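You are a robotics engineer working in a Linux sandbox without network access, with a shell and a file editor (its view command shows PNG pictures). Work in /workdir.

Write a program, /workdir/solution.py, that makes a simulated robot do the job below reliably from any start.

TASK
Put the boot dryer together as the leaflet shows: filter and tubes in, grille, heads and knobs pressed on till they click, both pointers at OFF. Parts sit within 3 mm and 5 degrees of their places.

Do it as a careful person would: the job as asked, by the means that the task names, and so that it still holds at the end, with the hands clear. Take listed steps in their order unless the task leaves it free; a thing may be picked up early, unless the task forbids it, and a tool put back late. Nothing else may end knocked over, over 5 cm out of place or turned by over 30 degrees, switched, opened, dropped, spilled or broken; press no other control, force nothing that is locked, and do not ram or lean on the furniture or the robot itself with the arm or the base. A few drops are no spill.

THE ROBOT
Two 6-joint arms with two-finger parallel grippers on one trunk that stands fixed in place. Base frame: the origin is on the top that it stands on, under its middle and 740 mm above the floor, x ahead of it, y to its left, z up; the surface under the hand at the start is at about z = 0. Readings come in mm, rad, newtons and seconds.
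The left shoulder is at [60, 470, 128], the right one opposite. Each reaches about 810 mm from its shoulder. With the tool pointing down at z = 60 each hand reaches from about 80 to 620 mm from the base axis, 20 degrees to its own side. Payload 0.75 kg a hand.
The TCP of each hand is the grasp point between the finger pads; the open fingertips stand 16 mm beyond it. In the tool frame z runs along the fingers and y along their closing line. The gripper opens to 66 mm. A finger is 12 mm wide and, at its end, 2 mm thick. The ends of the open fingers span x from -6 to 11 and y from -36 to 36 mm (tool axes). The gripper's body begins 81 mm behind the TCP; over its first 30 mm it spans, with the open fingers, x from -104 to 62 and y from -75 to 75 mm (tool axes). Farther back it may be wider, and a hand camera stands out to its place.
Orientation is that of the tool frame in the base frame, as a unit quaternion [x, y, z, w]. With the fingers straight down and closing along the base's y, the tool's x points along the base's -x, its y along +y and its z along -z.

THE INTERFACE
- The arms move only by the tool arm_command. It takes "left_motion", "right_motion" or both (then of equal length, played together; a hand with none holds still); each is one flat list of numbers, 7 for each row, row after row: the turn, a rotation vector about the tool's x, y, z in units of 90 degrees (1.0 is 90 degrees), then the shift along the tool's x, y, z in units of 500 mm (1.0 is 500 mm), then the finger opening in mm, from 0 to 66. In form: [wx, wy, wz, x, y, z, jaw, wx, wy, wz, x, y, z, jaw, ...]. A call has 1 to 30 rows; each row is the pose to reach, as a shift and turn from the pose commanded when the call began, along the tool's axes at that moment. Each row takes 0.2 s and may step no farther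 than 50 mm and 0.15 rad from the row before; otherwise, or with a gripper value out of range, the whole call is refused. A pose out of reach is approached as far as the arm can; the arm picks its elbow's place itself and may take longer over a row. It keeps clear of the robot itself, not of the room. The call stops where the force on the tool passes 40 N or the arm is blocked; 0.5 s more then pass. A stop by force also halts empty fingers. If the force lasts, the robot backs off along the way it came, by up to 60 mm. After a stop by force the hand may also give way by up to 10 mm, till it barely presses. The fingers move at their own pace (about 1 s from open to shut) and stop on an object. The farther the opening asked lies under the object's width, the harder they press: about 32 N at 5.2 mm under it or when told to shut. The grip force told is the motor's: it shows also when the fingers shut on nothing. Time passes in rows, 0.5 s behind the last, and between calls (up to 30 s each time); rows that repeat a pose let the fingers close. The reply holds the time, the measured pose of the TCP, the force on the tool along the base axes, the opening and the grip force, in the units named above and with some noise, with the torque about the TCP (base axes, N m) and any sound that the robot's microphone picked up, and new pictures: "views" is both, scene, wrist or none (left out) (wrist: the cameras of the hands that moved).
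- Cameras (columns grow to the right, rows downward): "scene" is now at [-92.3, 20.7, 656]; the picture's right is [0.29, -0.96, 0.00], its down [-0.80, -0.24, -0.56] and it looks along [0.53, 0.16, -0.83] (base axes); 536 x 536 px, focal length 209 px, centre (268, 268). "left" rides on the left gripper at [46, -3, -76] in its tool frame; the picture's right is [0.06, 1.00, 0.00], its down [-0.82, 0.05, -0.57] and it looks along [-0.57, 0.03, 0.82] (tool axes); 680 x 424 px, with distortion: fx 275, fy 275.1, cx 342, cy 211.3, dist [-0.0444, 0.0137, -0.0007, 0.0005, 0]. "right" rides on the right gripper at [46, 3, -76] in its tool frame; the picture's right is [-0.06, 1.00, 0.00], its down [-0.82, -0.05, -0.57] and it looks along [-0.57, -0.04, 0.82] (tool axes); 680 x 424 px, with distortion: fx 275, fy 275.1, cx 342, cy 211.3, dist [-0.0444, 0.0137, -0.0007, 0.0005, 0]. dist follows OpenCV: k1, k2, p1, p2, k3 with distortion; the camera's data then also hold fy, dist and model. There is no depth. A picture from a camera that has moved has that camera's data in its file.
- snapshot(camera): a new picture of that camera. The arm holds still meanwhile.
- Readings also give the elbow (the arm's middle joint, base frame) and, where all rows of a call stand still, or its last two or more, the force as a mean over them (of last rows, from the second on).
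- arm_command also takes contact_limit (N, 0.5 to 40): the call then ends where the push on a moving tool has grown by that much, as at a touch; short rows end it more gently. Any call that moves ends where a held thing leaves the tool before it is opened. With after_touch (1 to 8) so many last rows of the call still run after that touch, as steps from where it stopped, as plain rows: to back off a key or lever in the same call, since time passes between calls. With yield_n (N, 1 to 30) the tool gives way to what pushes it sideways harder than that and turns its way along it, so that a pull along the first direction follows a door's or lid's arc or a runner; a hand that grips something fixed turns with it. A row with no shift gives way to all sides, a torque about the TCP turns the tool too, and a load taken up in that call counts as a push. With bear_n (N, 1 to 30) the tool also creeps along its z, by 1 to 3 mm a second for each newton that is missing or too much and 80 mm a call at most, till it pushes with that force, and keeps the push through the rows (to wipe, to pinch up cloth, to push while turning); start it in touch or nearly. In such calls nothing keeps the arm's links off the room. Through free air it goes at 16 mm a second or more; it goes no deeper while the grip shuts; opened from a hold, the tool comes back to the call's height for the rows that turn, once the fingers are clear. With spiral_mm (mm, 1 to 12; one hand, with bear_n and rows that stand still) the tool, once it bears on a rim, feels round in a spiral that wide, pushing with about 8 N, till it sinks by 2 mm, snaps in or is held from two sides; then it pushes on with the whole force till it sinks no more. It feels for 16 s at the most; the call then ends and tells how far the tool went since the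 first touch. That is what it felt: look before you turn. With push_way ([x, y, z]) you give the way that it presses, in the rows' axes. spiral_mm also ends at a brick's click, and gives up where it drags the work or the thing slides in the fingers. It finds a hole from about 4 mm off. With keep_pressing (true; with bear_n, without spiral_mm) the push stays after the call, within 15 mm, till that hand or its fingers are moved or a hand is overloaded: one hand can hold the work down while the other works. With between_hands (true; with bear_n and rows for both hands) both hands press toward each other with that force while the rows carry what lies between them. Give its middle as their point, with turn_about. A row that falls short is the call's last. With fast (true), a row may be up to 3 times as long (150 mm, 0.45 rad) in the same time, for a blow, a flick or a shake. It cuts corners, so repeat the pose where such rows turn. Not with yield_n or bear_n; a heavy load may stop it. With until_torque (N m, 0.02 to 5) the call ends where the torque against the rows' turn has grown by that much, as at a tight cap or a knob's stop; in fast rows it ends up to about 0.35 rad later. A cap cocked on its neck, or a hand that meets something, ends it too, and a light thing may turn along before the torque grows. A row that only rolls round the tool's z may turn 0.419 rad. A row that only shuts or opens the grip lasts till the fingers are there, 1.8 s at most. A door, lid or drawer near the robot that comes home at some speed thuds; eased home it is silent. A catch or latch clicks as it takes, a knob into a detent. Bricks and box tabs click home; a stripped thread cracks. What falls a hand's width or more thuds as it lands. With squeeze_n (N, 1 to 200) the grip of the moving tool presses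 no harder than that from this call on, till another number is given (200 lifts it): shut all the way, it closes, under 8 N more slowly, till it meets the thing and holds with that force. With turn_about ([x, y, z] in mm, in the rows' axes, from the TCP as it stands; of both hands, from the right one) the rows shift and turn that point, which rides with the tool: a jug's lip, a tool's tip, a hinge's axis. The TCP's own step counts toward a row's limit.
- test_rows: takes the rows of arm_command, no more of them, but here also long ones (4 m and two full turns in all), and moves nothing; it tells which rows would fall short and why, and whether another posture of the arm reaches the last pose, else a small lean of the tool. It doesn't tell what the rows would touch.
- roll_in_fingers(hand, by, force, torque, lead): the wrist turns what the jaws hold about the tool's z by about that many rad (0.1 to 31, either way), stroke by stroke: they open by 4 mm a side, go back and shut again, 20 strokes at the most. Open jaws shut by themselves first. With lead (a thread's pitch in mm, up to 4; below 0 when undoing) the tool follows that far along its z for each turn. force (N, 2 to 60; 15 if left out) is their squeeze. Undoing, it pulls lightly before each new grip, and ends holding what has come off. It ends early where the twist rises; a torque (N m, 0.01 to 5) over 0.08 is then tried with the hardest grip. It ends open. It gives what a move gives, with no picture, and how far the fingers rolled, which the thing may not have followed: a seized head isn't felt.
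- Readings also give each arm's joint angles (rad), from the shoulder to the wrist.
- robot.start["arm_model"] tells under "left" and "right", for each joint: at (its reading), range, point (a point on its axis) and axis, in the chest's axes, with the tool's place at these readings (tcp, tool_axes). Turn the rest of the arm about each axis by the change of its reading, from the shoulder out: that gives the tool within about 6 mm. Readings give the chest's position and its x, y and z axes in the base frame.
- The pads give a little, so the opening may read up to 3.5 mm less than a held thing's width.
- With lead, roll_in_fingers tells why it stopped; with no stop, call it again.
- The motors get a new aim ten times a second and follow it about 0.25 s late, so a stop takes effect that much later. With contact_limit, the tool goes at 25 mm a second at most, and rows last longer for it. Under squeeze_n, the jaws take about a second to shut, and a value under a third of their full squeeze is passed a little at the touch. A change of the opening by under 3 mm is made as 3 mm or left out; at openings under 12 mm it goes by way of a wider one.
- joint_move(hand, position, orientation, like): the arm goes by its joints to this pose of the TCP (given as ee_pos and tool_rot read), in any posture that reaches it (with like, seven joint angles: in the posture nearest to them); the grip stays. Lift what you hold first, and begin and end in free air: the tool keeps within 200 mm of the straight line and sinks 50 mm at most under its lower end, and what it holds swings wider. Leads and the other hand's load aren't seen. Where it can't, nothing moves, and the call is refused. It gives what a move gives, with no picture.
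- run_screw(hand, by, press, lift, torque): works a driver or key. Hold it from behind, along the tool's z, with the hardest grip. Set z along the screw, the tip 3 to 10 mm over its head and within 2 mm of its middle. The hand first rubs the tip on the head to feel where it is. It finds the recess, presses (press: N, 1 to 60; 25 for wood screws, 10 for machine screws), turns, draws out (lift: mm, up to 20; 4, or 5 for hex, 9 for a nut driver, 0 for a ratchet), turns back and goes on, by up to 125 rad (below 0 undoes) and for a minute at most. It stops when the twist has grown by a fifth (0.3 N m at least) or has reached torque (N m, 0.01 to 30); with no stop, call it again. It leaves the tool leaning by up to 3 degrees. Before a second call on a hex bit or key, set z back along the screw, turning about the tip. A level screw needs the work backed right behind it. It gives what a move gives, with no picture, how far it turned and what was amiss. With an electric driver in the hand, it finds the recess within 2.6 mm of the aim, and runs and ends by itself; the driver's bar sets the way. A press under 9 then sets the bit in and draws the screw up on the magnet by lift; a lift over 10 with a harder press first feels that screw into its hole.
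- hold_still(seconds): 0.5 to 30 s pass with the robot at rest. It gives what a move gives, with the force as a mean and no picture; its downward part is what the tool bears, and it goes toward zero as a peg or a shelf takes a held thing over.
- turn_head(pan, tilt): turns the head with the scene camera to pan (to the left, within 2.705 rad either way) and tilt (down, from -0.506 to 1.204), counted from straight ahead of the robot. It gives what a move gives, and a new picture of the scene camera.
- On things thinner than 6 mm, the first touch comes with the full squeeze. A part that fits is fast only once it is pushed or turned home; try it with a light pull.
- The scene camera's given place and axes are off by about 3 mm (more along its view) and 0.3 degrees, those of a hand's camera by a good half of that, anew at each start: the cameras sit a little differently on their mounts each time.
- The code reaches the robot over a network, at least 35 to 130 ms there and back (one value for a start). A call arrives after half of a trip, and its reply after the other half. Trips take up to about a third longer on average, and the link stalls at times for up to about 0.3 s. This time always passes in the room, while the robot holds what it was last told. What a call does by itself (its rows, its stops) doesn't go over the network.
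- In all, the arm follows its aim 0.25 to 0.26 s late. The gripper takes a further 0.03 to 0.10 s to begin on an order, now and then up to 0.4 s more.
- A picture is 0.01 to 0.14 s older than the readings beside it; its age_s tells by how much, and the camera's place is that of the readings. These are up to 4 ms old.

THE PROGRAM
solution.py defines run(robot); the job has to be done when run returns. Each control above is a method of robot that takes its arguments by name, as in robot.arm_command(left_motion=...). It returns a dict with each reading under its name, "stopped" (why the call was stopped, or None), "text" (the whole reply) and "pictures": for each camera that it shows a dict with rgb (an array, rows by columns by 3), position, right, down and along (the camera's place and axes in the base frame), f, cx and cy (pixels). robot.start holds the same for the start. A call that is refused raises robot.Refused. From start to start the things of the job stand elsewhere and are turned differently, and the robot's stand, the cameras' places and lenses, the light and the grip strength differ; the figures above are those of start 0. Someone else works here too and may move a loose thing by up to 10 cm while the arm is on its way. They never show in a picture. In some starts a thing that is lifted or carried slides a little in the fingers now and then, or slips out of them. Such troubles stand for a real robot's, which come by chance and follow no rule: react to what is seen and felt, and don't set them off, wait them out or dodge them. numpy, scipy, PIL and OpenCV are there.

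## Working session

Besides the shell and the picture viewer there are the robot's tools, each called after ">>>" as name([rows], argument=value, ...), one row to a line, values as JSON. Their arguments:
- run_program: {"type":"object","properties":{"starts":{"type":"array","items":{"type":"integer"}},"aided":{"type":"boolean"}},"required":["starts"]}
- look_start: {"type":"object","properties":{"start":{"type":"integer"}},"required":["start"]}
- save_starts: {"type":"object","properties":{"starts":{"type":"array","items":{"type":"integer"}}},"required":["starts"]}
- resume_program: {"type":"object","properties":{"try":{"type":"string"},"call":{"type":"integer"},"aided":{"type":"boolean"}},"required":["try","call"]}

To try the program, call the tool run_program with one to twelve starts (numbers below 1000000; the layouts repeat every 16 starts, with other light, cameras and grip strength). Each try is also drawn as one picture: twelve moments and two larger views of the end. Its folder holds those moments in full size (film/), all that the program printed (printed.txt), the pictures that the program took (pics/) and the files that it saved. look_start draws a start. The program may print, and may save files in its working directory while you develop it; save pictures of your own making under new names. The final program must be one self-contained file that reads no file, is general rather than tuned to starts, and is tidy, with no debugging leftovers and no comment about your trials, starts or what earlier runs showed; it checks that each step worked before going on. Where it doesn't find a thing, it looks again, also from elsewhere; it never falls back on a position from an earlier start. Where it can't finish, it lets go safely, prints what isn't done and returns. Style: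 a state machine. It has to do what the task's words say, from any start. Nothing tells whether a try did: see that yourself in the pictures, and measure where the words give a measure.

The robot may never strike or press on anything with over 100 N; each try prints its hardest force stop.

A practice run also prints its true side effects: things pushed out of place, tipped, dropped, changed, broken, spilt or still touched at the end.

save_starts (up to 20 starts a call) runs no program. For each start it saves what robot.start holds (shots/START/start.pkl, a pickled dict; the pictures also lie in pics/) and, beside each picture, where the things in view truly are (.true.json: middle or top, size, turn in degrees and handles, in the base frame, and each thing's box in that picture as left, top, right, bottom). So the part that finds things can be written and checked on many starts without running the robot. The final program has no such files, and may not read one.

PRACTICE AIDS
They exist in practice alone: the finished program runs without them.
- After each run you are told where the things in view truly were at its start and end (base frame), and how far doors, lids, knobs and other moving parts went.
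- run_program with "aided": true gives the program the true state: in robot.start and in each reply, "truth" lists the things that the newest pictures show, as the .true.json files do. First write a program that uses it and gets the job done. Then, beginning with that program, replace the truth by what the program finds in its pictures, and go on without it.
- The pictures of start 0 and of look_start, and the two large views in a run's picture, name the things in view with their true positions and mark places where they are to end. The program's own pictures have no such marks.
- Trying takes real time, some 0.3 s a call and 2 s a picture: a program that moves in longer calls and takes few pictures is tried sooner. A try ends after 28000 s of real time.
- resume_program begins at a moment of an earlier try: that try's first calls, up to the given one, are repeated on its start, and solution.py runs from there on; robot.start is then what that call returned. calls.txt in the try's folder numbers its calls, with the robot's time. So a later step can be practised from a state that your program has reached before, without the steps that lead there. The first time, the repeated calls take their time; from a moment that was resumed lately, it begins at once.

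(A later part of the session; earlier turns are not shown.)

>>> run_program(starts=[57,58,59,60,61,62,63,72], aided=true)

```text
start 57: the program ran to its end; ended at 1858 s after 997 calls; force stops 0; side effects: dry boot head0 on the floor; picture: runs/029_start57/film.png
truly, at the start (base frame, mm): dryer base middle [427.0, 27.0, 44.0], turned -98.0 degrees; air filter middle [194.0, 76.0, 11.0], turned 176.0 degrees; boot tube middle [364.0, 387.0, 83.0], turned -152.0 degrees; boot tube middle [416.0, 240.0, 83.0], turned -72.0 degrees; glove tube middle [253.0, 294.0, 55.0], turned -70.0 degrees; glove tube middle [348.0, 282.0, 55.0], turned -71.0 degrees; filter grille middle [155.0, -18.0, 14.0], turned -79.0 degrees; heat knob middle [265.0, -21.0, 11.0], turned 128.0 degrees; timer knob middle [205.0, -139.0, 11.0], turned 139.0 degrees; boot head middle [142.0, 148.0, 25.0], turned -170.0 degrees; boot head middle [168.0, 289.0, 25.0], turned 115.0 degrees; glove head middle [70.0, -222.0, 23.0], turned -59.0 degrees; glove head middle [273.0, 70.0, 23.0], turned -12.0 degrees; leaflet middle [662.0, 65.0, 133.0], turned -92.0 degrees
truly, at the end (base frame, mm): dryer base middle [427.0, 28.0, 44.0], turned -99.0 degrees; air filter middle [392.0, 34.0, 77.0], turned -162.0 degrees; boot tube middle [481.0, 81.0, 149.0], turned 113.0 degrees; boot tube middle [462.0, -38.0, 149.0], turned 20.0 degrees; glove tube middle [413.0, -95.0, 121.0], turned -51.0 degrees; glove tube middle [451.0, 150.0, 121.0], turned -98.0 degrees; filter grille middle [391.0, 34.0, 80.0], turned -45.0 degrees; heat knob middle [392.0, 103.0, 77.0], turned -99.0 degrees; timer knob middle [371.0, -32.0, 77.0], turned -99.0 degrees; boot head middle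 [462.0, -38.0, 240.0], turned -54.0 degrees; glove head middle [413.0, -95.0, 184.0], turned -100.0 degrees; glove head middle [452.0, 150.0, 184.0], turned 0.0 degrees
#203 DROP glove tube 15/32 angle 0 from [270. 278. 295.] [([175.0, 234.0, 16.0], 90), ([348.0, 282.0, 55.0], 0)]
#203 lift: dropped
#455 DROP boot tube 51/51 angle 0 from [462. -34. 109.] [([476.0, 75.0, 153.0], 4), ([460.0, -41.0, 153.0], 1)]
#455 lift: dropped
#653 DROP boot head 15/29 angle 0 from [422.  17. 253.] [([305.0, 47.0, 25.0], 180), ([162.0, -63.0, 25.0], 0)]
#653 lift: dropped
#802 DROP boot head 41/47 angle 0 from [481.  85. 297.] [([-633.0, 1041.0, -687.0], 78), ([462.0, -38.0, 240.0], 0)]
#802 lift: dropped
#844 verify: the boot head doesn't sit in its place
#851 approach: the boot head isn't where it was
#885 choose: no boot head is to be seen
#914 choose: no boot head is to be seen
#942 choose: no boot head is to be seen
#969 choose: no boot head is to be seen
#997 choose: no boot head is to be seen
#997 Not done: boot head
calls 997 cpu 166

start 58: the program ran to its end; ended at 852 s after 518 calls; force stops 0; side effects: none; picture: runs/029_start58/film.png
truly, at the start (base frame, mm): dryer base middle [361.0, 88.0, 44.0], turned -91.0 degrees; air filter middle [44.0, 193.0, 11.0], turned 8.0 degrees; boot tube middle [287.0, 490.0, 83.0], turned 126.0 degrees; boot tube middle [431.0, 310.0, 83.0], turned 124.0 degrees; glove tube middle [333.0, 415.0, 55.0], turned -91.0 degrees; glove tube middle [206.0, 264.0, 55.0], turned -89.0 degrees; filter grille middle [195.0, 85.0, 14.0], turned -93.0 degrees; heat knob middle [185.0, -43.0, 11.0], turned -52.0 degrees; timer knob middle [277.0, -158.0, 11.0], turned -28.0 degrees; boot head middle [107.0,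 108.0, 25.0], turned -142.0 degrees; boot head middle [214.0, 357.0, 25.0], turned 176.0 degrees; glove head middle [245.0, -269.0, 23.0], turned -48.0 degrees; glove head middle [117.0, -21.0, 23.0], turned -156.0 degrees; leaflet middle [587.0, 140.0, 133.0], turned -92.0 degrees
truly, at the end (base frame, mm): dryer base middle [361.0, 88.0, 44.0], turned -91.0 degrees; air filter middle [326.0, 89.0, 77.0], turned 49.0 degrees; boot tube middle [338.0, 327.0, 83.0], turned 90.0 degrees; boot tube middle [160.0, 239.0, 83.0], turned 88.0 degrees; glove tube middle [364.0, -36.0, 121.0], turned -97.0 degrees; glove tube middle [370.0, 212.0, 121.0], turned -81.0 degrees; filter grille middle [325.0, 89.0, 80.0], turned -88.0 degrees; heat knob middle [317.0, 157.0, 77.0], turned -91.0 degrees; timer knob middle [314.0, 21.0, 77.0], turned -91.0 degrees; boot head middle [107.0, 108.0, 25.0], turned -142.0 degrees; boot head middle [214.0, 357.0, 25.0], turned 176.0 degrees; glove head middle [245.0, -269.0, 23.0], turned -48.0 degrees; glove head middle [117.0, -21.0, 23.0], turned -156.0 degrees
#124 lift: the left hand can't get there in a straight line
#179 lift: the right hand can't get there in a straight line
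#274 DROP glove tube 10/44 angle 0 from [337. 417. 299.] [([435.0, 391.0, 16.0], 90), ([370.0, 212.0, 121.0], 0)]
#274 lift: dropped
#331 approach: the glove tube isn't where it was
#447 press: the glove tube doesn't go in
#500 lift: the left hand can't get there in a straight line
#501 recover: the left hand can't get there in a straight line
#502 recover: the left hand can't get there in a straight line
#503 recover: the left hand can't get there in a straight line
#504 recover: the left hand can't get there in a straight line
#505 recover: the left hand can't get there in a straight line
#506 recover: the left hand can't get there in a straight line
#507 recover: the left hand can't get there in a straight line
#518 Not done: boot tube, boot tube, glove head, glove head, boot head, boot head
calls 518 cpu 88

start 59: the program ran to its end; ended at 1494 s after 683 calls; force stops 0; side effects: none; picture: runs/029_start59/film.png
truly, at the start (base frame, mm): dryer base middle [435.0, 41.0, 44.0], turned -100.0 degrees; air filter middle [257.0, 196.0, 11.0], turned -16.0 degrees; boot tube middle [486.0, 402.0, 83.0], turned -114.0 degrees; boot tube middle [397.0, 272.0, 83.0], turned -14.0 degrees; glove tube middle [332.0, 343.0, 55.0], turned -9.0 degrees; glove tube middle [268.0, 310.0, 55.0], turned -44.0 degrees; filter grille middle [264.0, 108.0, 14.0], turned -76.0 degrees; heat knob middle [272.0, -133.0, 11.0], turned -27.0 degrees; timer knob middle [171.0, -140.0, 11.0], turned 95.0 degrees; boot head middle [164.0, 160.0, 25.0], turned -172.0 degrees; boot head middle [88.0, 272.0, 25.0], turned -77.0 degrees; glove head middle [127.0, -63.0, 23.0], turned -115.0 degrees; glove head middle [197.0, -31.0, 23.0], turned -84.0 degrees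; leaflet middle [669.0, 61.0, 133.0], turned -89.0 degrees
truly, at the end (base frame, mm): dryer base middle [433.0, 40.0, 44.0], turned -100.0 degrees; boot tube middle [488.0, 92.0, 149.0], turned -121.0 degrees; boot tube middle [397.0, 272.0, 83.0], turned -14.0 degrees; glove tube middle [416.0, -82.0, 121.0], turned 26.0 degrees; glove tube middle [1189.0, 618.0, 16.0], turned -5.0 degrees; filter grille middle [397.0, 47.0, 80.0], turned -67.0 degrees; heat knob middle [400.0, 116.0, 77.0], turned -101.0 degrees; timer knob middle [375.0, -18.0, 77.0], turned -100.0 degrees; boot head middle [164.0, 160.0, 25.0], turned -172.0 degrees; boot head middle [88.0, 272.0, 25.0], turned -77.0 degrees; glove head middle [127.0, -63.0, 23.0], turned -115.0 degrees; glove head middle [197.0, -31.0, 23.0], turned -84.0 degrees
#319 DROP boot tube 32/34 angle 0 from [489.  89. 115.] [([486.0, 93.0, 150.0], 2), ([397.0, 272.0, 83.0], 0)]
#319 lift: dropped
#357 approach: the glove tube isn't where it was
#390 choose: the glove tube can't be gripped
#391 choose: the glove tube can't be gripped
#474 choose: no glove tube is to be seen
#506 choose: no glove tube is to be seen
#535 choose: no glove tube is to be seen
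#564 choose: no glove tube is to be seen
#594 choose: no glove tube is to be seen
#624 choose: no glove tube is to be seen
#653 choose: no glove tube is to be seen
#683 choose: no glove tube is to be seen
#683 Not done: heat knob, timer knob, glove tube, boot tube, glove head, glove head, boot head, boot head
calls 683 cpu 211

start 60: the program ran to its end; ended at 1308 s after 768 calls; force stops 0; side effects: none; picture: runs/029_start60/film.png
truly, at the start (base frame, mm): dryer base middle [403.0, 96.0, 44.0], turned -95.0 degrees; air filter middle [240.0, 314.0, 11.0], turned -125.0 degrees; boot tube middle [353.0, 488.0, 83.0], turned 89.0 degrees; boot tube middle [363.0, 372.0, 83.0], turned 179.0 degrees; glove tube middle [249.0, 434.0, 55.0], turned 59.0 degrees; glove tube middle [395.0, 303.0, 55.0], turned -60.0 degrees; filter grille middle [221.0, 23.0, 14.0], turned -174.0 degrees; heat knob middle [254.0, -57.0, 11.0], turned -79.0 degrees; timer knob middle [201.0, -166.0, 11.0], turned -8.0 degrees; boot head middle [159.0, 192.0, 25.0], turned -106.0 degrees; boot head middle [165.0, 367.0, 25.0], turned 157.0 degrees; glove head middle [291.0, -165.0, 23.0], turned -143.0 degrees; glove head middle [118.0, -1.0, 23.0], turned 138.0 degrees
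truly, at the end (base frame, mm): dryer base middle [403.0, 96.0, 44.0], turned -95.0 degrees; air filter middle [367.0, 99.0, 77.0], turned 120.0 degrees; boot tube middle [453.0, 152.0, 149.0], turned 44.0 degrees; boot tube middle [443.0, 33.0, 149.0], turned 156.0 degrees; glove tube middle [398.0, -28.0, 121.0], turned 13.0 degrees; glove tube middle [419.0, 219.0, 121.0], turned 93.0 degrees; filter grille middle [367.0, 99.0, 80.0], turned -149.0 degrees; heat knob middle [363.0, 168.0, 77.0], turned -95.0 degrees; timer knob middle [351.0, 32.0, 77.0], turned -94.0 degrees; boot head middle [453.0, 152.0, 240.0], turned -33.0 degrees; boot head middle [443.0, 34.0, 241.0], turned -106.0 degrees; glove head middle [398.0, -28.0, 183.0], turned -98.0 degrees; glove head middle [418.0, 219.0, 184.0], turned 105.0 degrees; leaflet middle [626.0, 99.0, 133.0], turned -91.0 degrees
#198 DROP glove tube 33/39 angle 0 from [423. 221. 154.] [([416.0, 187.0, 93.0], 74), ([395.0, 303.0, 55.0], 0)]
#198 lift: dropped
#201 verify: the glove tube doesn't sit in its place
#289 choose: no glove tube is to be seen
#320 approach: the glove tube isn't where it was
#352 choose: no glove tube is to be seen
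#619 lift: the right hand can't get there in a straight line
#768 The boot dryer is put together.
calls 768 cpu 136

start 61: the program ran to its end; ended at 1108 s after 514 calls; force stops 0; side effects: none; picture: runs/029_start61/film.png
truly, at the start (base frame, mm): dryer base middle [431.0, 14.0, 44.0], turned -89.0 degrees; air filter middle [199.0, 273.0, 11.0], turned -50.0 degrees; boot tube middle [429.0, 462.0, 83.0], turned -173.0 degrees; boot tube middle [422.0, 335.0, 83.0], turned -27.0 degrees; glove tube middle [291.0, 298.0, 55.0], turned -25.0 degrees; glove tube middle [455.0, 231.0, 55.0], turned -130.0 degrees; filter grille middle [181.0, 90.0, 14.0], turned -15.0 degrees; heat knob middle [216.0, -137.0, 11.0], turned 64.0 degrees; timer knob middle [285.0, -102.0, 11.0], turned -114.0 degrees; boot head middle [283.0, 102.0, 25.0], turned 77.0 degrees; boot head middle [221.0, 374.0, 25.0], turned -83.0 degrees; glove head middle [227.0, -246.0, 23.0], turned -126.0 degrees; glove head middle [285.0, -19.0, 23.0], turned -126.0 degrees; leaflet middle [664.0, -4.0, 133.0], turned -90.0 degrees
truly, at the end (base frame, mm): dryer base middle [431.0, 14.0, 44.0], turned -89.0 degrees; air filter middle [395.0, 14.0, 78.0], turned -115.0 degrees; boot tube middle [429.0, 462.0, 83.0], turned -173.0 degrees; boot tube middle [422.0, 335.0, 83.0], turned -27.0 degrees; glove tube middle [434.0, 139.0, 121.0], turned -30.0 degrees; glove tube middle [544.0, -75.0, 16.0], turned -4.0 degrees; filter grille middle [395.0, 14.0, 80.0], turned -32.0 degrees; heat knob middle [384.0, 81.0, 77.0], turned -90.0 degrees; timer knob middle [387.0, -55.0, 77.0], turned -87.0 degrees; boot head middle [283.0, 102.0, 25.0], turned 77.0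 degrees; boot head middle [221.0, 374.0, 25.0], turned -83.0 degrees; glove head middle [227.0, -246.0, 23.0], turned -126.0 degrees; glove head middle [285.0, -19.0, 23.0], turned -126.0 degrees
#196 take: the timer knob isn't where it was
#331 DROP glove tube 29/36 angle 0 from [453. -93. 137.] [([434.0, 139.0, 121.0], 0), ([544.0, -75.0, 16.0], 90)]
#331 lift: dropped
#366 choose: no glove tube is to be seen
#393 choose: no glove tube is to be seen
#426 choose: no glove tube is to be seen
#454 choose: no glove tube is to be seen
#484 choose: no glove tube is to be seen
#513 choose: the glove tube can't be gripped
#514 choose: the glove tube can't be gripped
#514 Not done: glove tube, boot tube, boot tube, glove head, glove head, boot head, boot head
calls 514 cpu 148

start 62: the program ran to its end; ended at 966 s after 588 calls; force stops 0; side effects: none; picture: runs/029_start62/film.png
truly, at the start (base frame, mm): dryer base middle [400.0, 113.0, 44.0], turned -91.0 degrees; air filter middle [146.0, 269.0, 11.0], turned -97.0 degrees; boot tube middle [339.0, 413.0, 83.0], turned 56.0 degrees; boot tube middle [449.0, 338.0, 83.0], turned 1.0 degrees; glove tube middle [271.0, 383.0, 55.0], turned 73.0 degrees; glove tube middle [227.0, 198.0, 55.0], turned 58.0 degrees; filter grille middle [256.0, 80.0, 14.0], turned 88.0 degrees; heat knob middle [98.0, -40.0, 11.0], turned 77.0 degrees; timer knob middle [165.0, -117.0, 11.0], turned -167.0 degrees; boot head middle [78.0, 184.0, 25.0], turned -8.0 degrees; boot head middle [35.0, 273.0, 25.0], turned -93.0 degrees; glove head middle [214.0, -53.0, 23.0], turned 14.0 degrees; glove head middle [124.0, 84.0, 23.0], turned -157.0 degrees
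truly, at the end (base frame, mm): dryer base middle [401.0, 112.0, 44.0], turned -91.0 degrees; air filter middle [364.0, 114.0, 78.0], turned 171.0 degrees; boot tube middle [445.0, 51.0, 149.0], turned -167.0 degrees; boot tube middle [508.0, -13.0, 20.0], turned -1.0 degrees; glove tube middle [403.0, -12.0, 121.0], turned -51.0 degrees; glove tube middle [408.0, 236.0, 121.0], turned 102.0 degrees; filter grille middle [365.0, 113.0, 80.0], turned 46.0 degrees; heat knob middle [356.0, 182.0, 77.0], turned -93.0 degrees; timer knob middle [353.0, 46.0, 77.0], turned -91.0 degrees; boot head middle [78.0, 184.0, 25.0], turned -8.0 degrees; boot head middle [35.0, 273.0, 25.0], turned -93.0 degrees; glove head middle [214.0, -53.0, 23.0], turned 14.0 degrees; glove head middle [124.0, 84.0, 23.0], turned -157.0 degrees
#259 DROP glove tube 20/38 angle 0 from [345. 181. 147.] [([334.0, 376.0, 16.0], 90), ([408.0, 237.0, 121.0], 0)]
#259 lift: dropped
#423 DROP boot tube 23/34 angle 0 from [502.  90. 227.] [([518.0, 338.0, 96.0], 149), ([508.0, -13.0, 20.0], 90)]
#423 lift: dropped
#581 choose: the boot tube can't be gripped
#582 choose: the boot tube can't be gripped
#583 choose: the boot tube can't be gripped
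#584 choose: the boot tube can't be gripped
#585 choose: the boot tube can't be gripped
#586 choose: the boot tube can't be gripped
#587 choose: the boot tube can't be gripped
#588 choose: the boot tube can't be gripped
#588 Not done: boot tube, glove head, glove head, boot head, boot head
calls 588 cpu 127

start 63: the program ran to its end; ended at 1541 s after 918 calls; force stops 0; side effects: none; picture: runs/029_start63/film.png
truly, at the start (base frame, mm): dryer base middle [412.0, 18.0, 44.0], turned -90.0 degrees; air filter middle [317.0, 239.0, 11.0], turned -54.0 degrees; boot tube middle [469.0, 414.0, 83.0], turned -72.0 degrees; boot tube middle [470.0, 285.0, 83.0], turned 84.0 degrees; glove tube middle [310.0, 327.0, 55.0], turned 49.0 degrees; glove tube middle [408.0, 250.0, 55.0], turned -84.0 degrees; filter grille middle [261.0, 33.0, 14.0], turned -78.0 degrees; heat knob middle [122.0, 28.0, 11.0], turned 43.0 degrees; timer knob middle [187.0, -72.0, 11.0], turned 17.0 degrees; boot head middle [201.0, 144.0, 25.0], turned -74.0 degrees; boot head middle [73.0, 276.0, 25.0], turned -114.0 degrees; glove head middle [79.0, -169.0, 23.0], turned 164.0 degrees; glove head middle [263.0, -63.0, 23.0], turned -139.0 degrees; leaflet middle [652.0, 142.0, 133.0], turned -87.0 degrees
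truly, at the end (base frame, mm): dryer base middle [412.0, 18.0, 44.0], turned -90.0 degrees; boot tube middle [465.0, -41.0, 158.0], turned -5.0 degrees; boot tube middle [457.0, 78.0, 149.0], turned 61.0 degrees; glove tube middle [417.0, 142.0, 121.0], turned 45.0 degrees; glove tube middle [416.0, -106.0, 121.0], turned -156.0 degrees; filter grille middle [376.0, 18.0, 80.0], turned -95.0 degrees; heat knob middle [366.0, 86.0, 77.0], turned -91.0 degrees; timer knob middle [366.0, -50.0, 77.0], turned -91.0 degrees; boot head middle [457.0, 78.0, 240.0], turned 75.0 degrees; boot head middle [467.0, 30.0, 93.0], turned 106.0 degrees; glove head middle [416.0, -106.0, 183.0], turned 120.0 degrees; glove head middle [417.0, 141.0, 184.0], turned -144.0 degrees
#78 take: the filter grille isn't where it was
#172 DROP heat knob 27/33 angle 0 from [373.  91. 143.] [([265.0, 65.0, 16.0], 89)]
#172 lift: dropped
#175 verify: the heat knob doesn't sit in its place
#879 DROP boot head 42/45 angle 0 from [463. -39. 254.] [([457.0, 78.0, 240.0], 0), ([467.0, 30.0, 93.0], 90)]
#879 lift: dropped
#882 verify: the boot head doesn't sit in its place
#913 choose: the boot head can't be gripped
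#914 choose: the boot head can't be gripped
#915 choose: the boot head can't be gripped
#916 choose: the boot head can't be gripped
#917 choose: the boot head can't be gripped
#918 choose: the boot head can't be gripped
#918 Not done: boot head
calls 918 cpu 129

start 72: the program ran to its end; ended at 975 s after 622 calls; force stops 0; side effects: none; picture: runs/029_start72/film.png
truly, at the start (base frame, mm): dryer base middle [372.0, 100.0, 44.0], turned -82.0 degrees; air filter middle [63.0, 226.0, 11.0], turned -128.0 degrees; boot tube middle [258.0, 341.0, 20.0], turned -145.0 degrees; boot tube middle [433.0, 339.0, 83.0], turned 18.0 degrees; glove tube middle [324.0, 438.0, 16.0], turned -67.0 degrees; glove tube middle [364.0, 355.0, 55.0], turned -80.0 degrees; filter grille middle [81.0, 70.0, 14.0], turned -91.0 degrees; heat knob middle [121.0, -49.0, 11.0], turned -71.0 degrees; timer knob middle [215.0, -61.0, 11.0], turned 21.0 degrees; boot head middle [212.0, 236.0, 25.0], turned -80.0 degrees; boot head middle [215.0, 316.0, 25.0], turned -2.0 degrees; glove head middle [215.0, -221.0, 23.0], turned -143.0 degrees; glove head middle [201.0, 136.0, 23.0], turned 172.0 degrees
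truly, at the end (base frame, mm): dryer base middle [372.0, 100.0, 44.0], turned -82.0 degrees; boot tube middle [410.0, 165.0, 149.0], turned 83.0 degrees; boot tube middle [425.0, 47.0, 149.0], turned -126.0 degrees; glove tube middle [394.0, -23.0, 121.0], turned -93.0 degrees; glove tube middle [361.0, 224.0, 121.0], turned -102.0 degrees; filter grille middle [337.0, 95.0, 80.0], turned -78.0 degrees; heat knob middle [318.0, 161.0, 77.0], turned -80.0 degrees; timer knob middle [336.0, 26.0, 77.0], turned -84.0 degrees; boot head middle [425.0, 46.0, 240.0], turned -163.0 degrees; boot head middle [410.0, 165.0, 240.0], turned -122.0 degrees; glove head middle [394.0, -23.0, 183.0], turned -105.0 degrees; glove head middle [361.0, 223.0, 184.0], turned -176.0 degrees
#65 approach: the filter grille isn't where it was
#149 DROP heat knob 20/20 angle 0 from [321. 166. 106.] [([318.0, 161.0, 78.0], 0)]
#149 lift: dropped
#230 lift: the left hand can't get there in a straight line
#324 DROP boot tube 11/23 angle 0 from [441. 312. 217.] [([258.0, 341.0, 20.0], 90), ([476.0, 469.0, 20.0], 90)]
#324 lift: dropped
#622 The boot dryer is put together.
calls 622 cpu 80
```

```bash
cd /workdir; ls; ls dev src; wc -l src/*.py; cat dev/build.sh
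```

```text
dev
pics
runs
shots
solution.py
src
start0
dev:
bench.py
build.sh
clicks.py
crop.py
debug.py
deck.py
deck2.py
drops.py
e1.py
e2.py
e3.py
e4.py
e5.py
e6.py
e_ends.py
e_keepout.py
endcheck.py
endpics.py
firsttest.py
fliptest.py
geo.py
geo2.py
headtilt.py
jump.py
jumps.py
keepout.py
kin.py
load.py
looktest.py
masktest.py
mont.py
moves.py
over.py
plantest.py
pushes.py
refit.py
rel.py
rel_exp.py
rel_make.py
release.py
rep.py
sab.py
shapefit.py
showtest.py
slides.py
slidetest.py
sub.py
sum.sh
surveytest.py
sync.py
tr.sh
trail.py
tubeh.py
vactest.py
xlib.py

src:
a_geometry.py
b_shapes.py
c_vision.py
d_finding.py
e_arm.py
f_plan.py
g_bench.py
h_job.py
   157 src/a_geometry.py
   175 src/b_shapes.py
   230 src/c_vision.py
   286 src/d_finding.py
   241 src/e_arm.py
   257 src/f_plan.py
   159 src/g_bench.py
   612 src/h_job.py
  2117 total
#!/bin/bash
# build.sh [dev|final]
cd /workdir
if [ "$1" = final ]; then cat src/*.py > solution.py; else cat src/*.py $2 dev/debug.py > solution.py; fi
python3 -c "import solution"
```

```bash
cd /workdir; cat src/h_job.py
```

```text
# ---------------------------------------------------------------- the job

class Job:
    """A state machine: each state is a method that does one stage of the work and returns the next state."""
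    SETBACKS = 8
    HARDEST_PUSH = 33.0

    def __init__(self, robot):
        self.robot = robot
        self.calibration = Calibration()
        self.arms = [Arm(robot, side, self.calibration) for side in ("left", "right")]
        self.bench = Bench(robot, self.arms, self.calibration)
        self.planner = Planner(self.arms, self.bench.things)
        self.step = self.part = self.tool = self.grip = self.aside = self.turn = None
        self.setbacks = self.rounds = self.misses = self.tamps = self.unfound = 0

    def run(self):
        state = self.stow
        while state:
            try:
                state = state()
            except (Hindered, self.robot.Refused) as trouble:
                print(f"{state.__name__}: {trouble}")
                self.setbacks += 1
                if state == self.give_up:
                    break
                if isinstance(trouble, Slipped) and self.bench.held:
                    state = self.follow_slip
                else:
                    state = self.recover if self.setbacks < self.SETBACKS else self.give_up
        undone = [step.kind.name for step in self.bench.steps if not step.part or not self.at_off(step)]
        print("Not done: " + ", ".join(undone) if undone else "The boot dryer is put together.")

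    # ------------------------------------------------------------ helpers

    @property
    def load(self):
        return part_balls(self.part.kind, self.grip) if self.bench.held else None

    def go(self, arm, pose):
        load = self.load if arm is self.arm else None
        route = self.planner.route(arm, pose, arm.gap, load, without=(self.bench.held,))
        if route is None:
            raise Hindered(f"no free way for the {arm.side} arm")
        arm.travel(route)

    def park(self, keep=None):
        for arm in self.arms:
            if arm is not keep and not arm.parked:
                self.go(arm, arm.kinematics.forward(arm.rest))
        if self.bench.held:
            self.part.pose = self.arm.pose @ self.grip

    def back_off(self, arm):
        """Draws the hand back along its fingers and then up, as far as there is room."""
        for move in (lambda pose: pose @ shift(z=-50), lambda pose: moved(pose, 50 * UP)):
            q = arm.kinematics.solve(np.array([arm.pose, move(arm.pose)]))
            room = self.planner.clearance(arm, q, arm.gap, without=(self.bench.held,))
            if arm.margin(q[1]) > -0.06 and room[1] > min(room[0] - 2, 10):
                arm.move(move(arm.pose))

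    def would_see(self, arm, pose):
        """The hand camera's view, without a picture, from a pose of the tool."""
        view = copy.copy(arm.view)
        view.pose, view.covered, view.blockers = pose @ arm.mount, np.zeros_like(view.covered), self.bench.things
        view.cover_fingers(arm.mount, arm.gap)
        return view

    def viewpoint(self, arm, thing, poses, extra=0.0):
        """The one of the tool poses from which the hand camera sees the thing best, or None."""
        cost = self.planner.rate(arm, poses[:, None], arm.gap, load=self.load, without=(self.bench.held,)) + extra
        for index in np.flatnonzero(cost < np.inf):
            if self.bench.held:
                self.part.pose = poses[index] @ self.grip
            cost[index] += 600 / (len(Outline(self.would_see(arm, poses[index]), thing, thing.pose).pixels) + 10)
        return poses[cost.argmin()] if cost.min() < np.inf else None

    def lookouts(self, arm, count=5):
        """Tool poses from which the hand camera sees most of the table between them."""
        x, y, _ = arm.kinematics.shoulder
        draws = self.planner.random.uniform((-20, 200, 305, -20, -160), (105, 620, 380, 50, 160), (1500, 5))
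        poses = np.array([shift(x, y) @ spin(2, -np.sign(y) * bearing * DEG) @ shift(reach, 0, z)
                          @ spin(1, math.pi - tilt * DEG) @ spin(2, roll * DEG) for bearing, reach, z, tilt, roll in draws])
        poses = poses[self.planner.rate(arm, poses[:, None], OPEN) < 4.5][:250]
        spots = spots_round((280, 0.45 * y), 420, 30)[:, :3]
        spots = spots[(spots[:, 0] > 0) & (spots[:, 0] < 620)]
        spots[:, 2] = support(spots, self.bench.dryer) + 15
        sights = []
        for pose in poses:
            view = self.would_see(arm, pose)
            seen = view.shows(view.project(spots)) & in_sight(view, None, spots)
            sights.append(seen * np.minimum(1, 420 / np.linalg.norm(spots - view.pose[:3, 3], axis=1)))
        chosen, covered = [], np.zeros(len(spots))
        for _ in range(min(count, len(poses))):
            chosen.append(np.maximum(sights, covered).sum(1).argmax())
            covered = np.maximum(covered, sights[chosen[-1]])
        return sorted(poses[chosen], key=lambda pose: arm.kinematics.solve(pose)[5])

    def look_in_hand(self):
        """Takes a picture and finds how the part sits between the fingers."""
        arm, part = self.arm, self.part
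        if arm.gap < 2 * part.kind.radius - 8:
            raise Slipped("the fingers are empty")
        view = arm.look()
        part.pose = gripped = arm.pose @ self.grip
        firm, slid = [carried_over(doubt, inverse(self.grip) @ shift(z=PAD))
                      for doubt in (spread(1.5, 1, 1.5, 0.015, 0.04, 0.015), spread(6, 1.5, 6, 0.03, 0.2, 0.03))]
        score = matched = 0.0
        for rise, doubt in ((0, firm), (0, slid), (-12, slid), (-24, slid), (12, slid)):
            trial = Thing(part.kind, moved(gripped, rise * UP))
            fit = None if rise and matched > 0.7 else fit_thing(view, trial, doubt)
            if fit and fit.matched > 0.45 and fit.score > 1.08 * score:
                part.pose, score, matched = trial.pose @ from_twist(fit.twist), fit.score, fit.matched
        if part.kind.pointer:
            self.read_pointer(view, part)
        self.grip = inverse(arm.pose) @ part.pose
        return view

    @staticmethod
    def read_pointer(view, knob):
        """Turns the knob's frame so that its y runs along the pointer."""
        angle = pointer_angle(view, knob)
        if angle is not None:
            knob.pose, knob.aimed = knob.pose @ spin(2, angle - math.pi / 2), True
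        return angle is not None

    @staticmethod
    def at_off(step):
        return not step.kind.pointer or (step.part.aimed and abs(heading(step.sits)) < 2.5 * DEG)

    @staticmethod
    def entered(step, sits):
        """Whether a part with that pose over its seat has found its way in."""
        return np.hypot(*sits[:2, 3]) < 3.5 and lean(sits) < 12 * DEG and abs(sits[2, 3]) < step.entry - 2

    def over(self, height):
        """The tool's pose that holds the part that high over its goal."""
        goal = self.bench.goal(self.step) if self.aside is None else self.aside
        return moved(goal @ self.turn, height * UP) @ inverse(self.grip)

    @property
    def fingertips(self):
        """How high the fingertips are above the held part's bottom."""
        return apply(inverse(self.grip), [(x, 0, 16) for x in (-6, 11)])[:, 2].min()

    @property
    def deliver(self):
        return self.carry if self.aside is None and self.bench.host(self.step) else self.put_aside

    @property
    def host_slot(self):
        return "part" if self.step.below else "dryer"

    def lower(self, floor, entry, hardest):
        """Lowers the held part, pushing harder where it doesn't sink, till it clicks, reaches the floor or sticks.

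        It gives the height at which the part ends. On the rim of the entry, the push stays light. A tube leans
        with whatever pushes it, so over one the hand steers against its own drift.
        """
        arm, force, steering = self.arm, 0.0, np.zeros(3)
        trail = arm.trail_toward(moved(arm.pose, -10 * UP))
        arm.clicked = False
        height = arm.pose[2, 3] - self.over(0)[2, 3]
        for _ in range(36 + int(height / 2)):
            limit = hardest if height < entry - 4 else 7
            if arm.clicked or height < floor + 0.8 or force > limit + 12 or (force > 3 and arm.force[2] > limit):
                break
            pose = self.over(max(height - (2 if force else 4), floor - 1))
            arm.push(moved(pose, steering), trail, force)
            if self.step.below:
                steering[:2] = np.clip(steering[:2] + 0.5 * ((pose - arm.pose) @ self.grip)[:2, 3], -7, 7)
            before, height = height, arm.pose[2, 3] - self.over(0)[2, 3]
            force = force + 3.5 if before - height < 0.8 else max(0.0, force - (before - height))
        return height

    def open_up(self, pose, way=0.0):
        """Opens the fingers as wide as there is room for, at a pose and on that much of the way back from it."""
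        arm, part = self.arm, self.part
        q = arm.kinematics.solve(np.array([pose @ shift(z=-back) for back in np.linspace(0, way, 4)]))
        opening = max(np.linspace(OPEN, opening_for(part.kind), 3),
                      key=lambda gap: min(self.planner.clearance(arm, q, gap, without=(part,)).min(), 8))
        if opening != arm.jaw:
            arm.set_jaw(opening)

    def let_go(self):
        """Opens the fingers and draws the hand back."""
        arm = self.arm
        arm.relax()
        self.part.pose, self.bench.held = arm.pose @ self.grip, None
        self.open_up(arm.pose, 55)
        arm.move(arm.pose @ shift(z=-55), step=12)
        self.open_up(arm.pose)

    # ------------------------------------------------------------ states

    def stow(self):
        """Draws both arms up and aside, out of the head camera's view."""
        for arm in self.arms:
            arm.travel([np.r_[arm.q[0], arm.rest[1:]], arm.rest])
        return self.survey

    def survey(self):
        """Finds the dryer, the leaflet and the parts with the head camera."""
        bench = self.bench
        self.park()
        bench.follow_dryer()
        for pan, tilt in ((0.3, 0.9), (-0.3, 0.9), (0.0, 1.1), (None, None)):
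            view = bench.scene()
            if bench.find_fixtures(view):
                break
            if pan is None:
                raise Hindered("the dryer or its leaflet isn't to be seen")
            self.robot.turn_head(pan=pan, tilt=tilt)
        bench.review(view)
        if not self.arms[0].calibrated:
            bench.search([view], bench.SURE)
        return self.deliver if bench.held else self.calibrate

    def calibrate(self):
        """Learns an arm's errors from three looks at the dryer."""
        arm = next((arm for arm in self.arms if not arm.calibrated), None)
        if not arm:
            return self.search if len(self.bench.missing) > self.unfound else self.choose
        dryer, sightings = self.bench.dryer, 0
        away = dryer.pose[:3, 3] - arm.kinematics.shoulder
        above = shift(*dryer.pose[:2, 3]) @ spin(2, math.atan2(away[1], away[0]))
        self.planner.floor = 165.0 * bool(self.bench.missing)
        for swing, tilt in ((0, 15), (-35, 10), (35, 10)):
            turned = spin(2, swing * DEG) @ spin(1, math.pi - tilt * DEG)
            poses = [above @ shift(*offset) @ turned for offset in grid((-50, -100, -150, -200), (-40, 0, 40), (200, 240))]
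            pose = self.viewpoint(arm, dryer, np.array(poses))
            if pose is not None:
                self.go(arm, pose)
                sightings += self.bench.observe(arm, arm.look(), "dryer")
        self.park()
        self.planner.floor = 0.0
        if not sightings or not self.bench.dryer_stayed(self.bench.scene()):
            self.calibration.forget(arm)
            raise Hindered(f"the {arm.side} hand's camera doesn't find the dryer in its place")
        arm.calibrated = True
        return self.calibrate

    def search(self):
        """Looks over the table with all cameras for the parts that are missing."""
        bench, views = self.bench, [self.bench.scene()]
        self.planner.floor = 280.0
        for arm in self.arms:
            for pose in self.lookouts(arm):
                self.go(arm, pose)
                view = arm.look()
                bench.observe(arm, view, "dryer")
                views.append(bench.mask_robot(view, arm))
            self.park()
        self.planner.floor = 0.0
        for least in (bench.SURE, bench.LIKELY):
            bench.search(views, least)
        self.unfound = len(bench.missing)
        return self.choose

    def choose(self):
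        """Picks the next step, a part for it and a grasp."""
        bench, planner = self.bench, self.planner
        pending = [step for step in bench.steps if not step.part or not self.at_off(step)]
        if not pending:
            return None
        self.rounds += 1
        if self.rounds > 4 * self.SETBACKS:
            return self.give_up
        self.aside, self.tamps, self.misses = None, 0, 0
        planner.whim, planner.daring = 0.7 * max(self.setbacks - 1, 0), min(2.0 * max(self.setbacks - 1, 0), 6)
        pending.sort(key=lambda step: bool(step.part) and not step.part.aimed)
        if pending[0].part:
            pairs = [(pending[0].part, pending[0])]
        else:
            pairs = [(part, step) for step in pending if step.kind is pending[0].kind
                     for part in bench.loose if part.kind is step.kind]
        if not pairs:
            self.unfound = 0
            raise Hindered(f"no {pending[0].kind.name} is to be seen")
        for part, _ in pairs:
            if part.kind.marks and lean(part.pose) > 40 * DEG and not part.inspected:
                self.part = part
                return self.inspect
        plans = [(planner.grasp(part, self.next_pose(step)), part, step) for part, step in pairs]
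        grasp, self.part, self.step = min(plans, key=lambda plan: plan[0].cost if plan[0] else np.inf)
        if not grasp:
            grasp, self.aside, self.part, self.step = self.make_way(pairs)
        self.arm, self.tool = grasp.arm, grasp.tool
        return self.approach

    def next_pose(self, step):
        """Where the step's part goes next: to its seat or, if it is a knob that sits there, some way toward OFF."""
        if step.part:
            return step.part.pose @ spin(2, -np.clip(heading(step.sits), -48 * DEG, 48 * DEG))
        return self.bench.goal(step)

    def make_way(self, pairs):
        """A grasp that puts a part aside: one of the wanted parts, to be gripped anew, or else a neighbour of one."""
        loose = self.bench.loose
        for part, step in pairs:
            plan = part in loose and self.planner.relay(part, self.bench.goal(step))
            if plan:
                return *plan, part, step
        for part, step in pairs:
            distances = {other: thing_distance(apply(other.pose, other.kind.height / 2 * UP), part) for other in loose}
            near = [other for other in sorted(loose, key=distances.get) if other is not part and distances[other] < 170]
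< truncated lines 308-310 >
...              for other in others:
                        plan = self.planner.relay(other)
                        if plan:
                            return *plan, other, step
        raise Hindered(f"the {pairs[0][0].kind.name} can't be gripped")

    def inspect(self):
        """Looks at an end of a part that has fallen over, to tell its top from its foot."""
        part = self.part
        part.inspected, middle = True, (part.pose @ part.kind.middle)[:3, 3]
        poses = np.array([shift(*middle) @ spin(2, bearing * DEG) @ shift(x, 0, z) @ spin(1, math.pi - tilt * DEG)
                          for bearing, tilt, x, z in grid(range(0, 360, 20), (15, 30, 45), (0, 35), (55, 90, 130))])
        for arm in sorted(self.arms, key=lambda arm: np.linalg.norm(arm.kinematics.shoulder - middle)):
            end_on = np.abs(unit((poses @ arm.mount)[:, :3, 3] - middle) @ part.pose[:3, 2])
            pose = self.viewpoint(arm, part, poses[end_on > 0.5], 4 * (1 - end_on[end_on > 0.5]))
            if pose is not None:
                self.look_at_part(arm, pose, margin=0)
                break
        return self.choose

    def look_at_part(self, arm, pose, margin):
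        """Brings a hand to the pose and finds how the part lies: its place, its ends and its pointer."""
        part, bench = self.part, self.bench
        self.park(keep=arm)
        self.calibration.watch("part", part, doubt_about(part, 4, 0.06))
        self.go(arm, pose)
        view = arm.look()
        if not bench.observe(arm, view, "part"):
            bench.lose(part)
            raise Hindered(f"the {part.kind.name} isn't where it was")
        if right_way_round(view, part) < -margin:
            part.pose, part.aimed = part.pose @ part.kind.flip, False
            self.calibration.watch("part", part, doubt_about(part, 2, 0.03))
        if part.kind.pointer and lean(part.pose) < 40 * DEG:
            self.read_pointer(view, part)

    def approach(self):
        """Brings the hand before the part and checks that it is there and how it is turned."""
        arm, part, bench = self.arm, self.part, self.bench
        expected, aimed, dryer = part.pose, part.aimed, bench.dryer.pose[:3, 3]
        self.open_up(part.pose @ self.tool, Planner.STANDOFF)
        self.look_at_part(arm, part.pose @ self.tool @ shift(z=-Planner.STANDOFF), margin=15)
        if part is self.step.part:
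            self.step.sits = spin(2, heading(inverse(bench.goal(self.step)) @ part.pose))
        bench.find_fixtures(bench.scene())
        if np.linalg.norm(bench.dryer.pose[:3, 3] - dryer) > 10:
            raise Hindered("the dryer has been moved")
        for step in bench.steps:
            if step.kind is part.kind and part in bench.loose and not step.part and bench.host(step):
                if self.entered(step, inverse(bench.goal(step)) @ part.pose):
                    self.step, arm.clicked = step, False
                    return self.verify
        if part.aimed > aimed or np.linalg.norm(to_twist(inverse(expected) @ part.pose)[3:]) > 12 * DEG:
            return self.choose
        return self.take

    def take(self):
        """Closes in on the part and grips it."""
        arm, part = self.arm, self.part
        arm.move(part.pose @ self.tool @ shift(z=-34))
        if not self.bench.observe(arm, arm.look(), "part"):
            raise Hindered(f"the {part.kind.name} isn't where it was")
        pose = part.pose @ self.tool
        arm.settle(pose @ shift(z=-27), PAD * UP, 1.5, tries=2)
        arm.move(pose @ shift(z=-10), step=10)
        arm.settle(pose, PAD * UP, 1.2, tries=3)
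        arm.set_jaw(0)
        if abs(arm.gap - (2 * part.kind.radius - 1.5)) > 4:
            raise Hindered(f"the fingers haven't closed on the {part.kind.name}")
        grip = inverse(arm.pose) @ part.pose
        self.grip = from_twist([0, 0, 0, *np.cross(grip[:3, 2], unit(grip[:3, 2] * (1, 0, 1)))]) @ grip
        self.grip[1, 3] = 0
        self.bench.held, arm.clicked = part, part is self.step.part
        return self.twist if arm.clicked else self.lift

    def lift(self):
        """Lifts the part. One that lay on the deck may have turned a knob, so the pointers are to be read again."""
        if support(self.arm.pose[:3, 3], self.bench.dryer):
            for step in self.bench.steps:
                if step.part:
                    step.part.aimed = False
        self.arm.move(moved(self.arm.pose, 45 * UP))
        self.look_in_hand()
        return self.deliver

    def carry(self):
        """Takes the part to its host and checks that the host is there."""
        arm, step, bench = self.arm, self.step, self.bench
        self.turn = self.planner.arrival(arm, self.part, bench.goal(step), inverse(self.grip))
        if self.turn is None:
            return self.put_aside
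        self.calibration.loosen("dryer", spread(1, 1, 0.01, 1e-4, 1e-4, 0.004))
        if step.below:
            self.calibration.watch("part", step.below.part, spread(2, 2, 1.5, 0.02, 0.02, 0.001))
        entry = self.over(step.entry)
        offsets = grid((-30, 0, 30), (-50, 0, 50), (22, 55))
        facing = spin(2, math.atan2(entry[1, 1], entry[0, 1]) + math.pi / 2)
        poses = np.array([moved(entry, offset) for offset in apply(facing, offsets)])
        pose = self.viewpoint(arm, bench.host(step), poses, np.linalg.norm(offsets, axis=1) / 40)
        self.go(arm, self.over(step.entry + 22) if pose is None else pose)
        view = self.look_in_hand()
        if self.fingertips > max(self.part.kind.grips) + 12:
            return self.put_aside
        seen = bench.observe(arm, view, self.host_slot)
        if seen is False:
            self.calibration.loosen(self.host_slot, spread(5, 5, 0.1, 0.001, 0.001, 0.02))
            seen = bench.observe(arm, view, self.host_slot)
        if not seen and not bench.dryer_stayed(bench.scene()):
            raise Hindered("the dryer has been moved")
        if seen is False:
            host = bench.host(step)
            if step.below:
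                bench.lose(host)
            raise Hindered(f"the {host.kind.name} isn't where it was")
        return self.align

    def align(self):
        """Sets the part right over its entry or, after misses, at further points of a spiral round it."""
        arm, entry = self.arm, self.step.entry
        radius, bearing = 1.4 * math.sqrt(max(self.misses - 1, 0) % 9), 2.4 * self.misses
        self.turn = spin(2, bearing) @ shift(radius) @ spin(2, heading(self.turn) - bearing)
        arm.move(self.over(entry + 20))
        arm.move(self.over(entry + 11))
        self.bench.observe(arm, self.look_in_hand(), self.host_slot)
        arm.move(self.over(entry + 6))
        arm.settle(self.over(entry + 3), self.grip[:3, 3], 0.8)
        return self.press

    def press(self):
        """Lowers the part into its seat: till it clicks if it is of that kind, and a tube till it stands upright."""
        arm, step, kind = self.arm, self.step, self.part.kind
        floor = max(-3.5, step.entry + 1 - self.fingertips) if kind.proud else -3.5
        for _ in range(4):
            height = self.lower(floor, step.entry, self.HARDEST_PUSH if kind.clicks else 8)
            missed = not arm.clicked and not (kind.proud and height < max(floor, 0) + 1.8)
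            if not missed:
                break
            arm.relax()
            self.bench.observe(arm, self.look_in_hand(), self.host_slot)
            sits = inverse(self.bench.goal(step)) @ self.part.pose
            height, slant = sits[2, 3], lean(sits)
            missed = height > (step.entry - 2 if kind.proud else 6) or slant > 4 * DEG or np.hypot(*sits[:2, 3]) > 5
            if not kind.bore or height > 12:
                break
            self.turn = shift(*sits[:2, 3]) @ spin(2, heading(self.turn))
            if height < 1.5 and slant < 1.5 * DEG:
                break
        if not missed:
            return self.stroke if kind.bore or step.below else self.release
        self.misses += 1
        if self.misses % 5 == 0:
            raise Hindered(f"the {kind.name} doesn't go in")
        return self.align

    def stroke(self):
        """Slides the fingers lightly down a tube or its head. That stands the tube flat, so it won't rock when let go."""
        arm, part = self.arm, self.part
        arm.relax()
        arm.ease_grip()
        height = arm.pose[2, 3] - self.over(0)[2, 3]
        poses = np.array([self.over(height - way) for way in np.linspace(2, np.clip(self.fingertips - 6, 2, 22), 5)])
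        part.pose = self.bench.goal(self.step) @ self.turn
        free = self.planner.clearance(arm, arm.kinematics.solve(poses), arm.gap, between=part) > 3
        if free[0]:
            arm.move(poses[0])
            arm.move(poses[free][-1], step=4)
            self.grip = inverse(arm.pose) @ part.pose
        return self.release

    def release(self):
        self.let_go()
        return self.verify

    def twist(self):
        """Turns a knob that sits on its shaft toward OFF."""
        arm, knob = self.arm, self.part
        self.look_in_hand()
        goal = self.next_pose(self.step)
        turn = self.planner.arrival(arm, knob, goal, inverse(self.grip))
        goal = goal if turn is None else goal @ turn
        axis, pose = shift(*knob.pose[:3, 3]), arm.pose
        for _ in range(3):
            angle = heading(inverse(knob.pose) @ goal)
            if abs(angle) < 0.8 * DEG:
                break
            count = math.ceil(abs(angle) / (5 * DEG))
            for _ in range(count):
                pose = axis @ spin(2, angle / count) @ inverse(axis) @ pose
                arm.push(pose, -arm.SAG, 0.0)
            self.look_in_hand()
        return self.release

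    def verify(self):
        """Looks whether the part sits in its place."""
        arm, step, part, bench = self.arm, self.step, self.part, self.bench
        view = arm.look()
        bench.observe(arm, view, "dryer")
        part.pose = bench.goal(step) @ spin(2, heading(inverse(bench.goal(step)) @ part.pose))
        self.calibration.watch("part", part, spread(1.5, 1.5, 3, 0.05, 0.05, 0.001))
        seen = bench.observe(arm, view, "part")
        if part.kind.pointer:
            self.read_pointer(view, part)
        sits = inverse(bench.goal(step)) @ part.pose
        entered = seen and self.entered(step, sits)
        down = entered and lean(sits) < 4 * DEG and sits[2, 3] < (2.5 if part.kind.bore else 1 + 0.5 * self.tamps)
        seated = (arm.clicked and seen is not False) or (down and (self.tamps > 1 or not part.kind.clicks))
        if entered and not seated and self.tamps < 3:
            return self.tamp
        if not seated:
            step.part = None
            if not seen:
                bench.lose(part)
            raise Hindered(f"the {part.kind.name} doesn't sit in its place")
        if part is not step.part:
            self.setbacks = self.rounds = 0
        step.part, step.sits = part, spin(2, heading(sits))
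        return self.survey

    def tamp(self):
        """Pushes a part that stands proud of its seat home, with the fingertips on its top."""
        arm, part = self.arm, self.part
        goal, rotation = self.bench.goal(self.step), arm.pose[:3, :3]
        corner = min((rotation @ (x, 0, 16) for x in (-6, 11)), key=lambda corner: corner[2])
        high_side = -part.pose[:3, 2] * (1, 1, 0) / max(lean(part.pose), 6 * DEG) * (0 if part.kind.bore else 10)
        spot = apply(goal, part.kind.height * UP) + high_side
        self.turn, self.grip = np.eye(4), inverse(make_pose(rotation, spot - corner)) @ goal
        proud = part.pose[2, 3] - goal[2, 3] + part.kind.radius * lean(part.pose)
        self.tamps += 1
        arm.set_jaw(2 * part.kind.bore)
        arm.move(self.over(proud + 15))
        arm.settle(self.over(proud + 4), self.grip[:3, 3], 1.5, tries=2)
        self.lower(-3.5, np.inf, self.HARDEST_PUSH if part.kind.clicks or self.tamps > 1 else 16)
        arm.relax()
        arm.move(moved(arm.pose, 12 * UP) @ shift(z=-25))
        self.open_up(arm.pose)
        return self.verify

    def put_aside(self):
        """Sets the held part down at a free spot of the table."""
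        arm, part = self.arm, self.part
        for rest in ([] if self.aside is None else [self.aside]) + self.planner.rests(part):
            self.aside, self.turn = rest, self.planner.arrival(arm, part, rest, inverse(self.grip))
            if self.turn is not None:
                break
        else:
            raise Hindered(f"there is no place for the {part.kind.name}")
        self.go(arm, self.over(45))
        self.look_in_hand()
        arm.move(self.over(20))
        arm.move(self.over(8))
        self.lower(-3.5, np.inf, 5)
        self.let_go()
        part.pose = self.aside @ self.turn if lean(self.aside) < 1 else self.aside
        part.aimed &= lean(self.aside) < 1
        return self.survey

    def follow_slip(self):
        """Looks at the seat if the part has left the fingers right over it; else the part counts as missing."""
        arm, part, bench = self.arm, self.part, self.bench
        bench.held = None
        hovered = inverse(bench.goal(self.step)) @ arm.pose @ self.grip if self.deliver == self.carry else None
        if hovered is not None and np.hypot(*hovered[:2, 3]) < 12 and lean(hovered) < 15 * DEG:
            self.turn = spin(2, heading(hovered))
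            part.pose = bench.goal(self.step) @ self.turn
            self.open_up(arm.pose, 30)
            arm.move(arm.pose @ shift(z=-30))
            self.go(arm, self.over(0) @ shift(z=-Planner.STANDOFF))
            return self.verify
        bench.lose(part)
        return self.recover

    def recover(self):
        """Frees the hands after a setback, so that the table can be looked over afresh."""
        self.planner.floor = 0.0
        for arm in self.arms:
            if not arm.parked:
                arm.relax()
                if arm is self.arm and self.bench.held and arm.clicked:
                    return self.release
                if arm is self.arm and self.bench.held:
                    arm.move(moved(arm.pose, 40 * UP))
                    continue
                if arm is self.arm and self.part:
                    self.open_up(arm.pose)
                self.back_off(arm)
        return self.survey

    def give_up(self):
        """Puts down what is held, at a free spot or else right below the hand, and takes the hands away."""
        if self.bench.held:
            with contextlib.suppress(Hindered, self.robot.Refused):
                self.put_aside()
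        if self.bench.held:
            self.aside, self.turn = self.arm.pose @ self.grip, np.eye(4)
            self.aside[2, 3] = 0
            with contextlib.suppress(Hindered, self.robot.Refused):
                self.lower(-3.5, np.inf, 5)
            self.let_go()
        self.park()


def run(robot):
    Job(robot).run()
```

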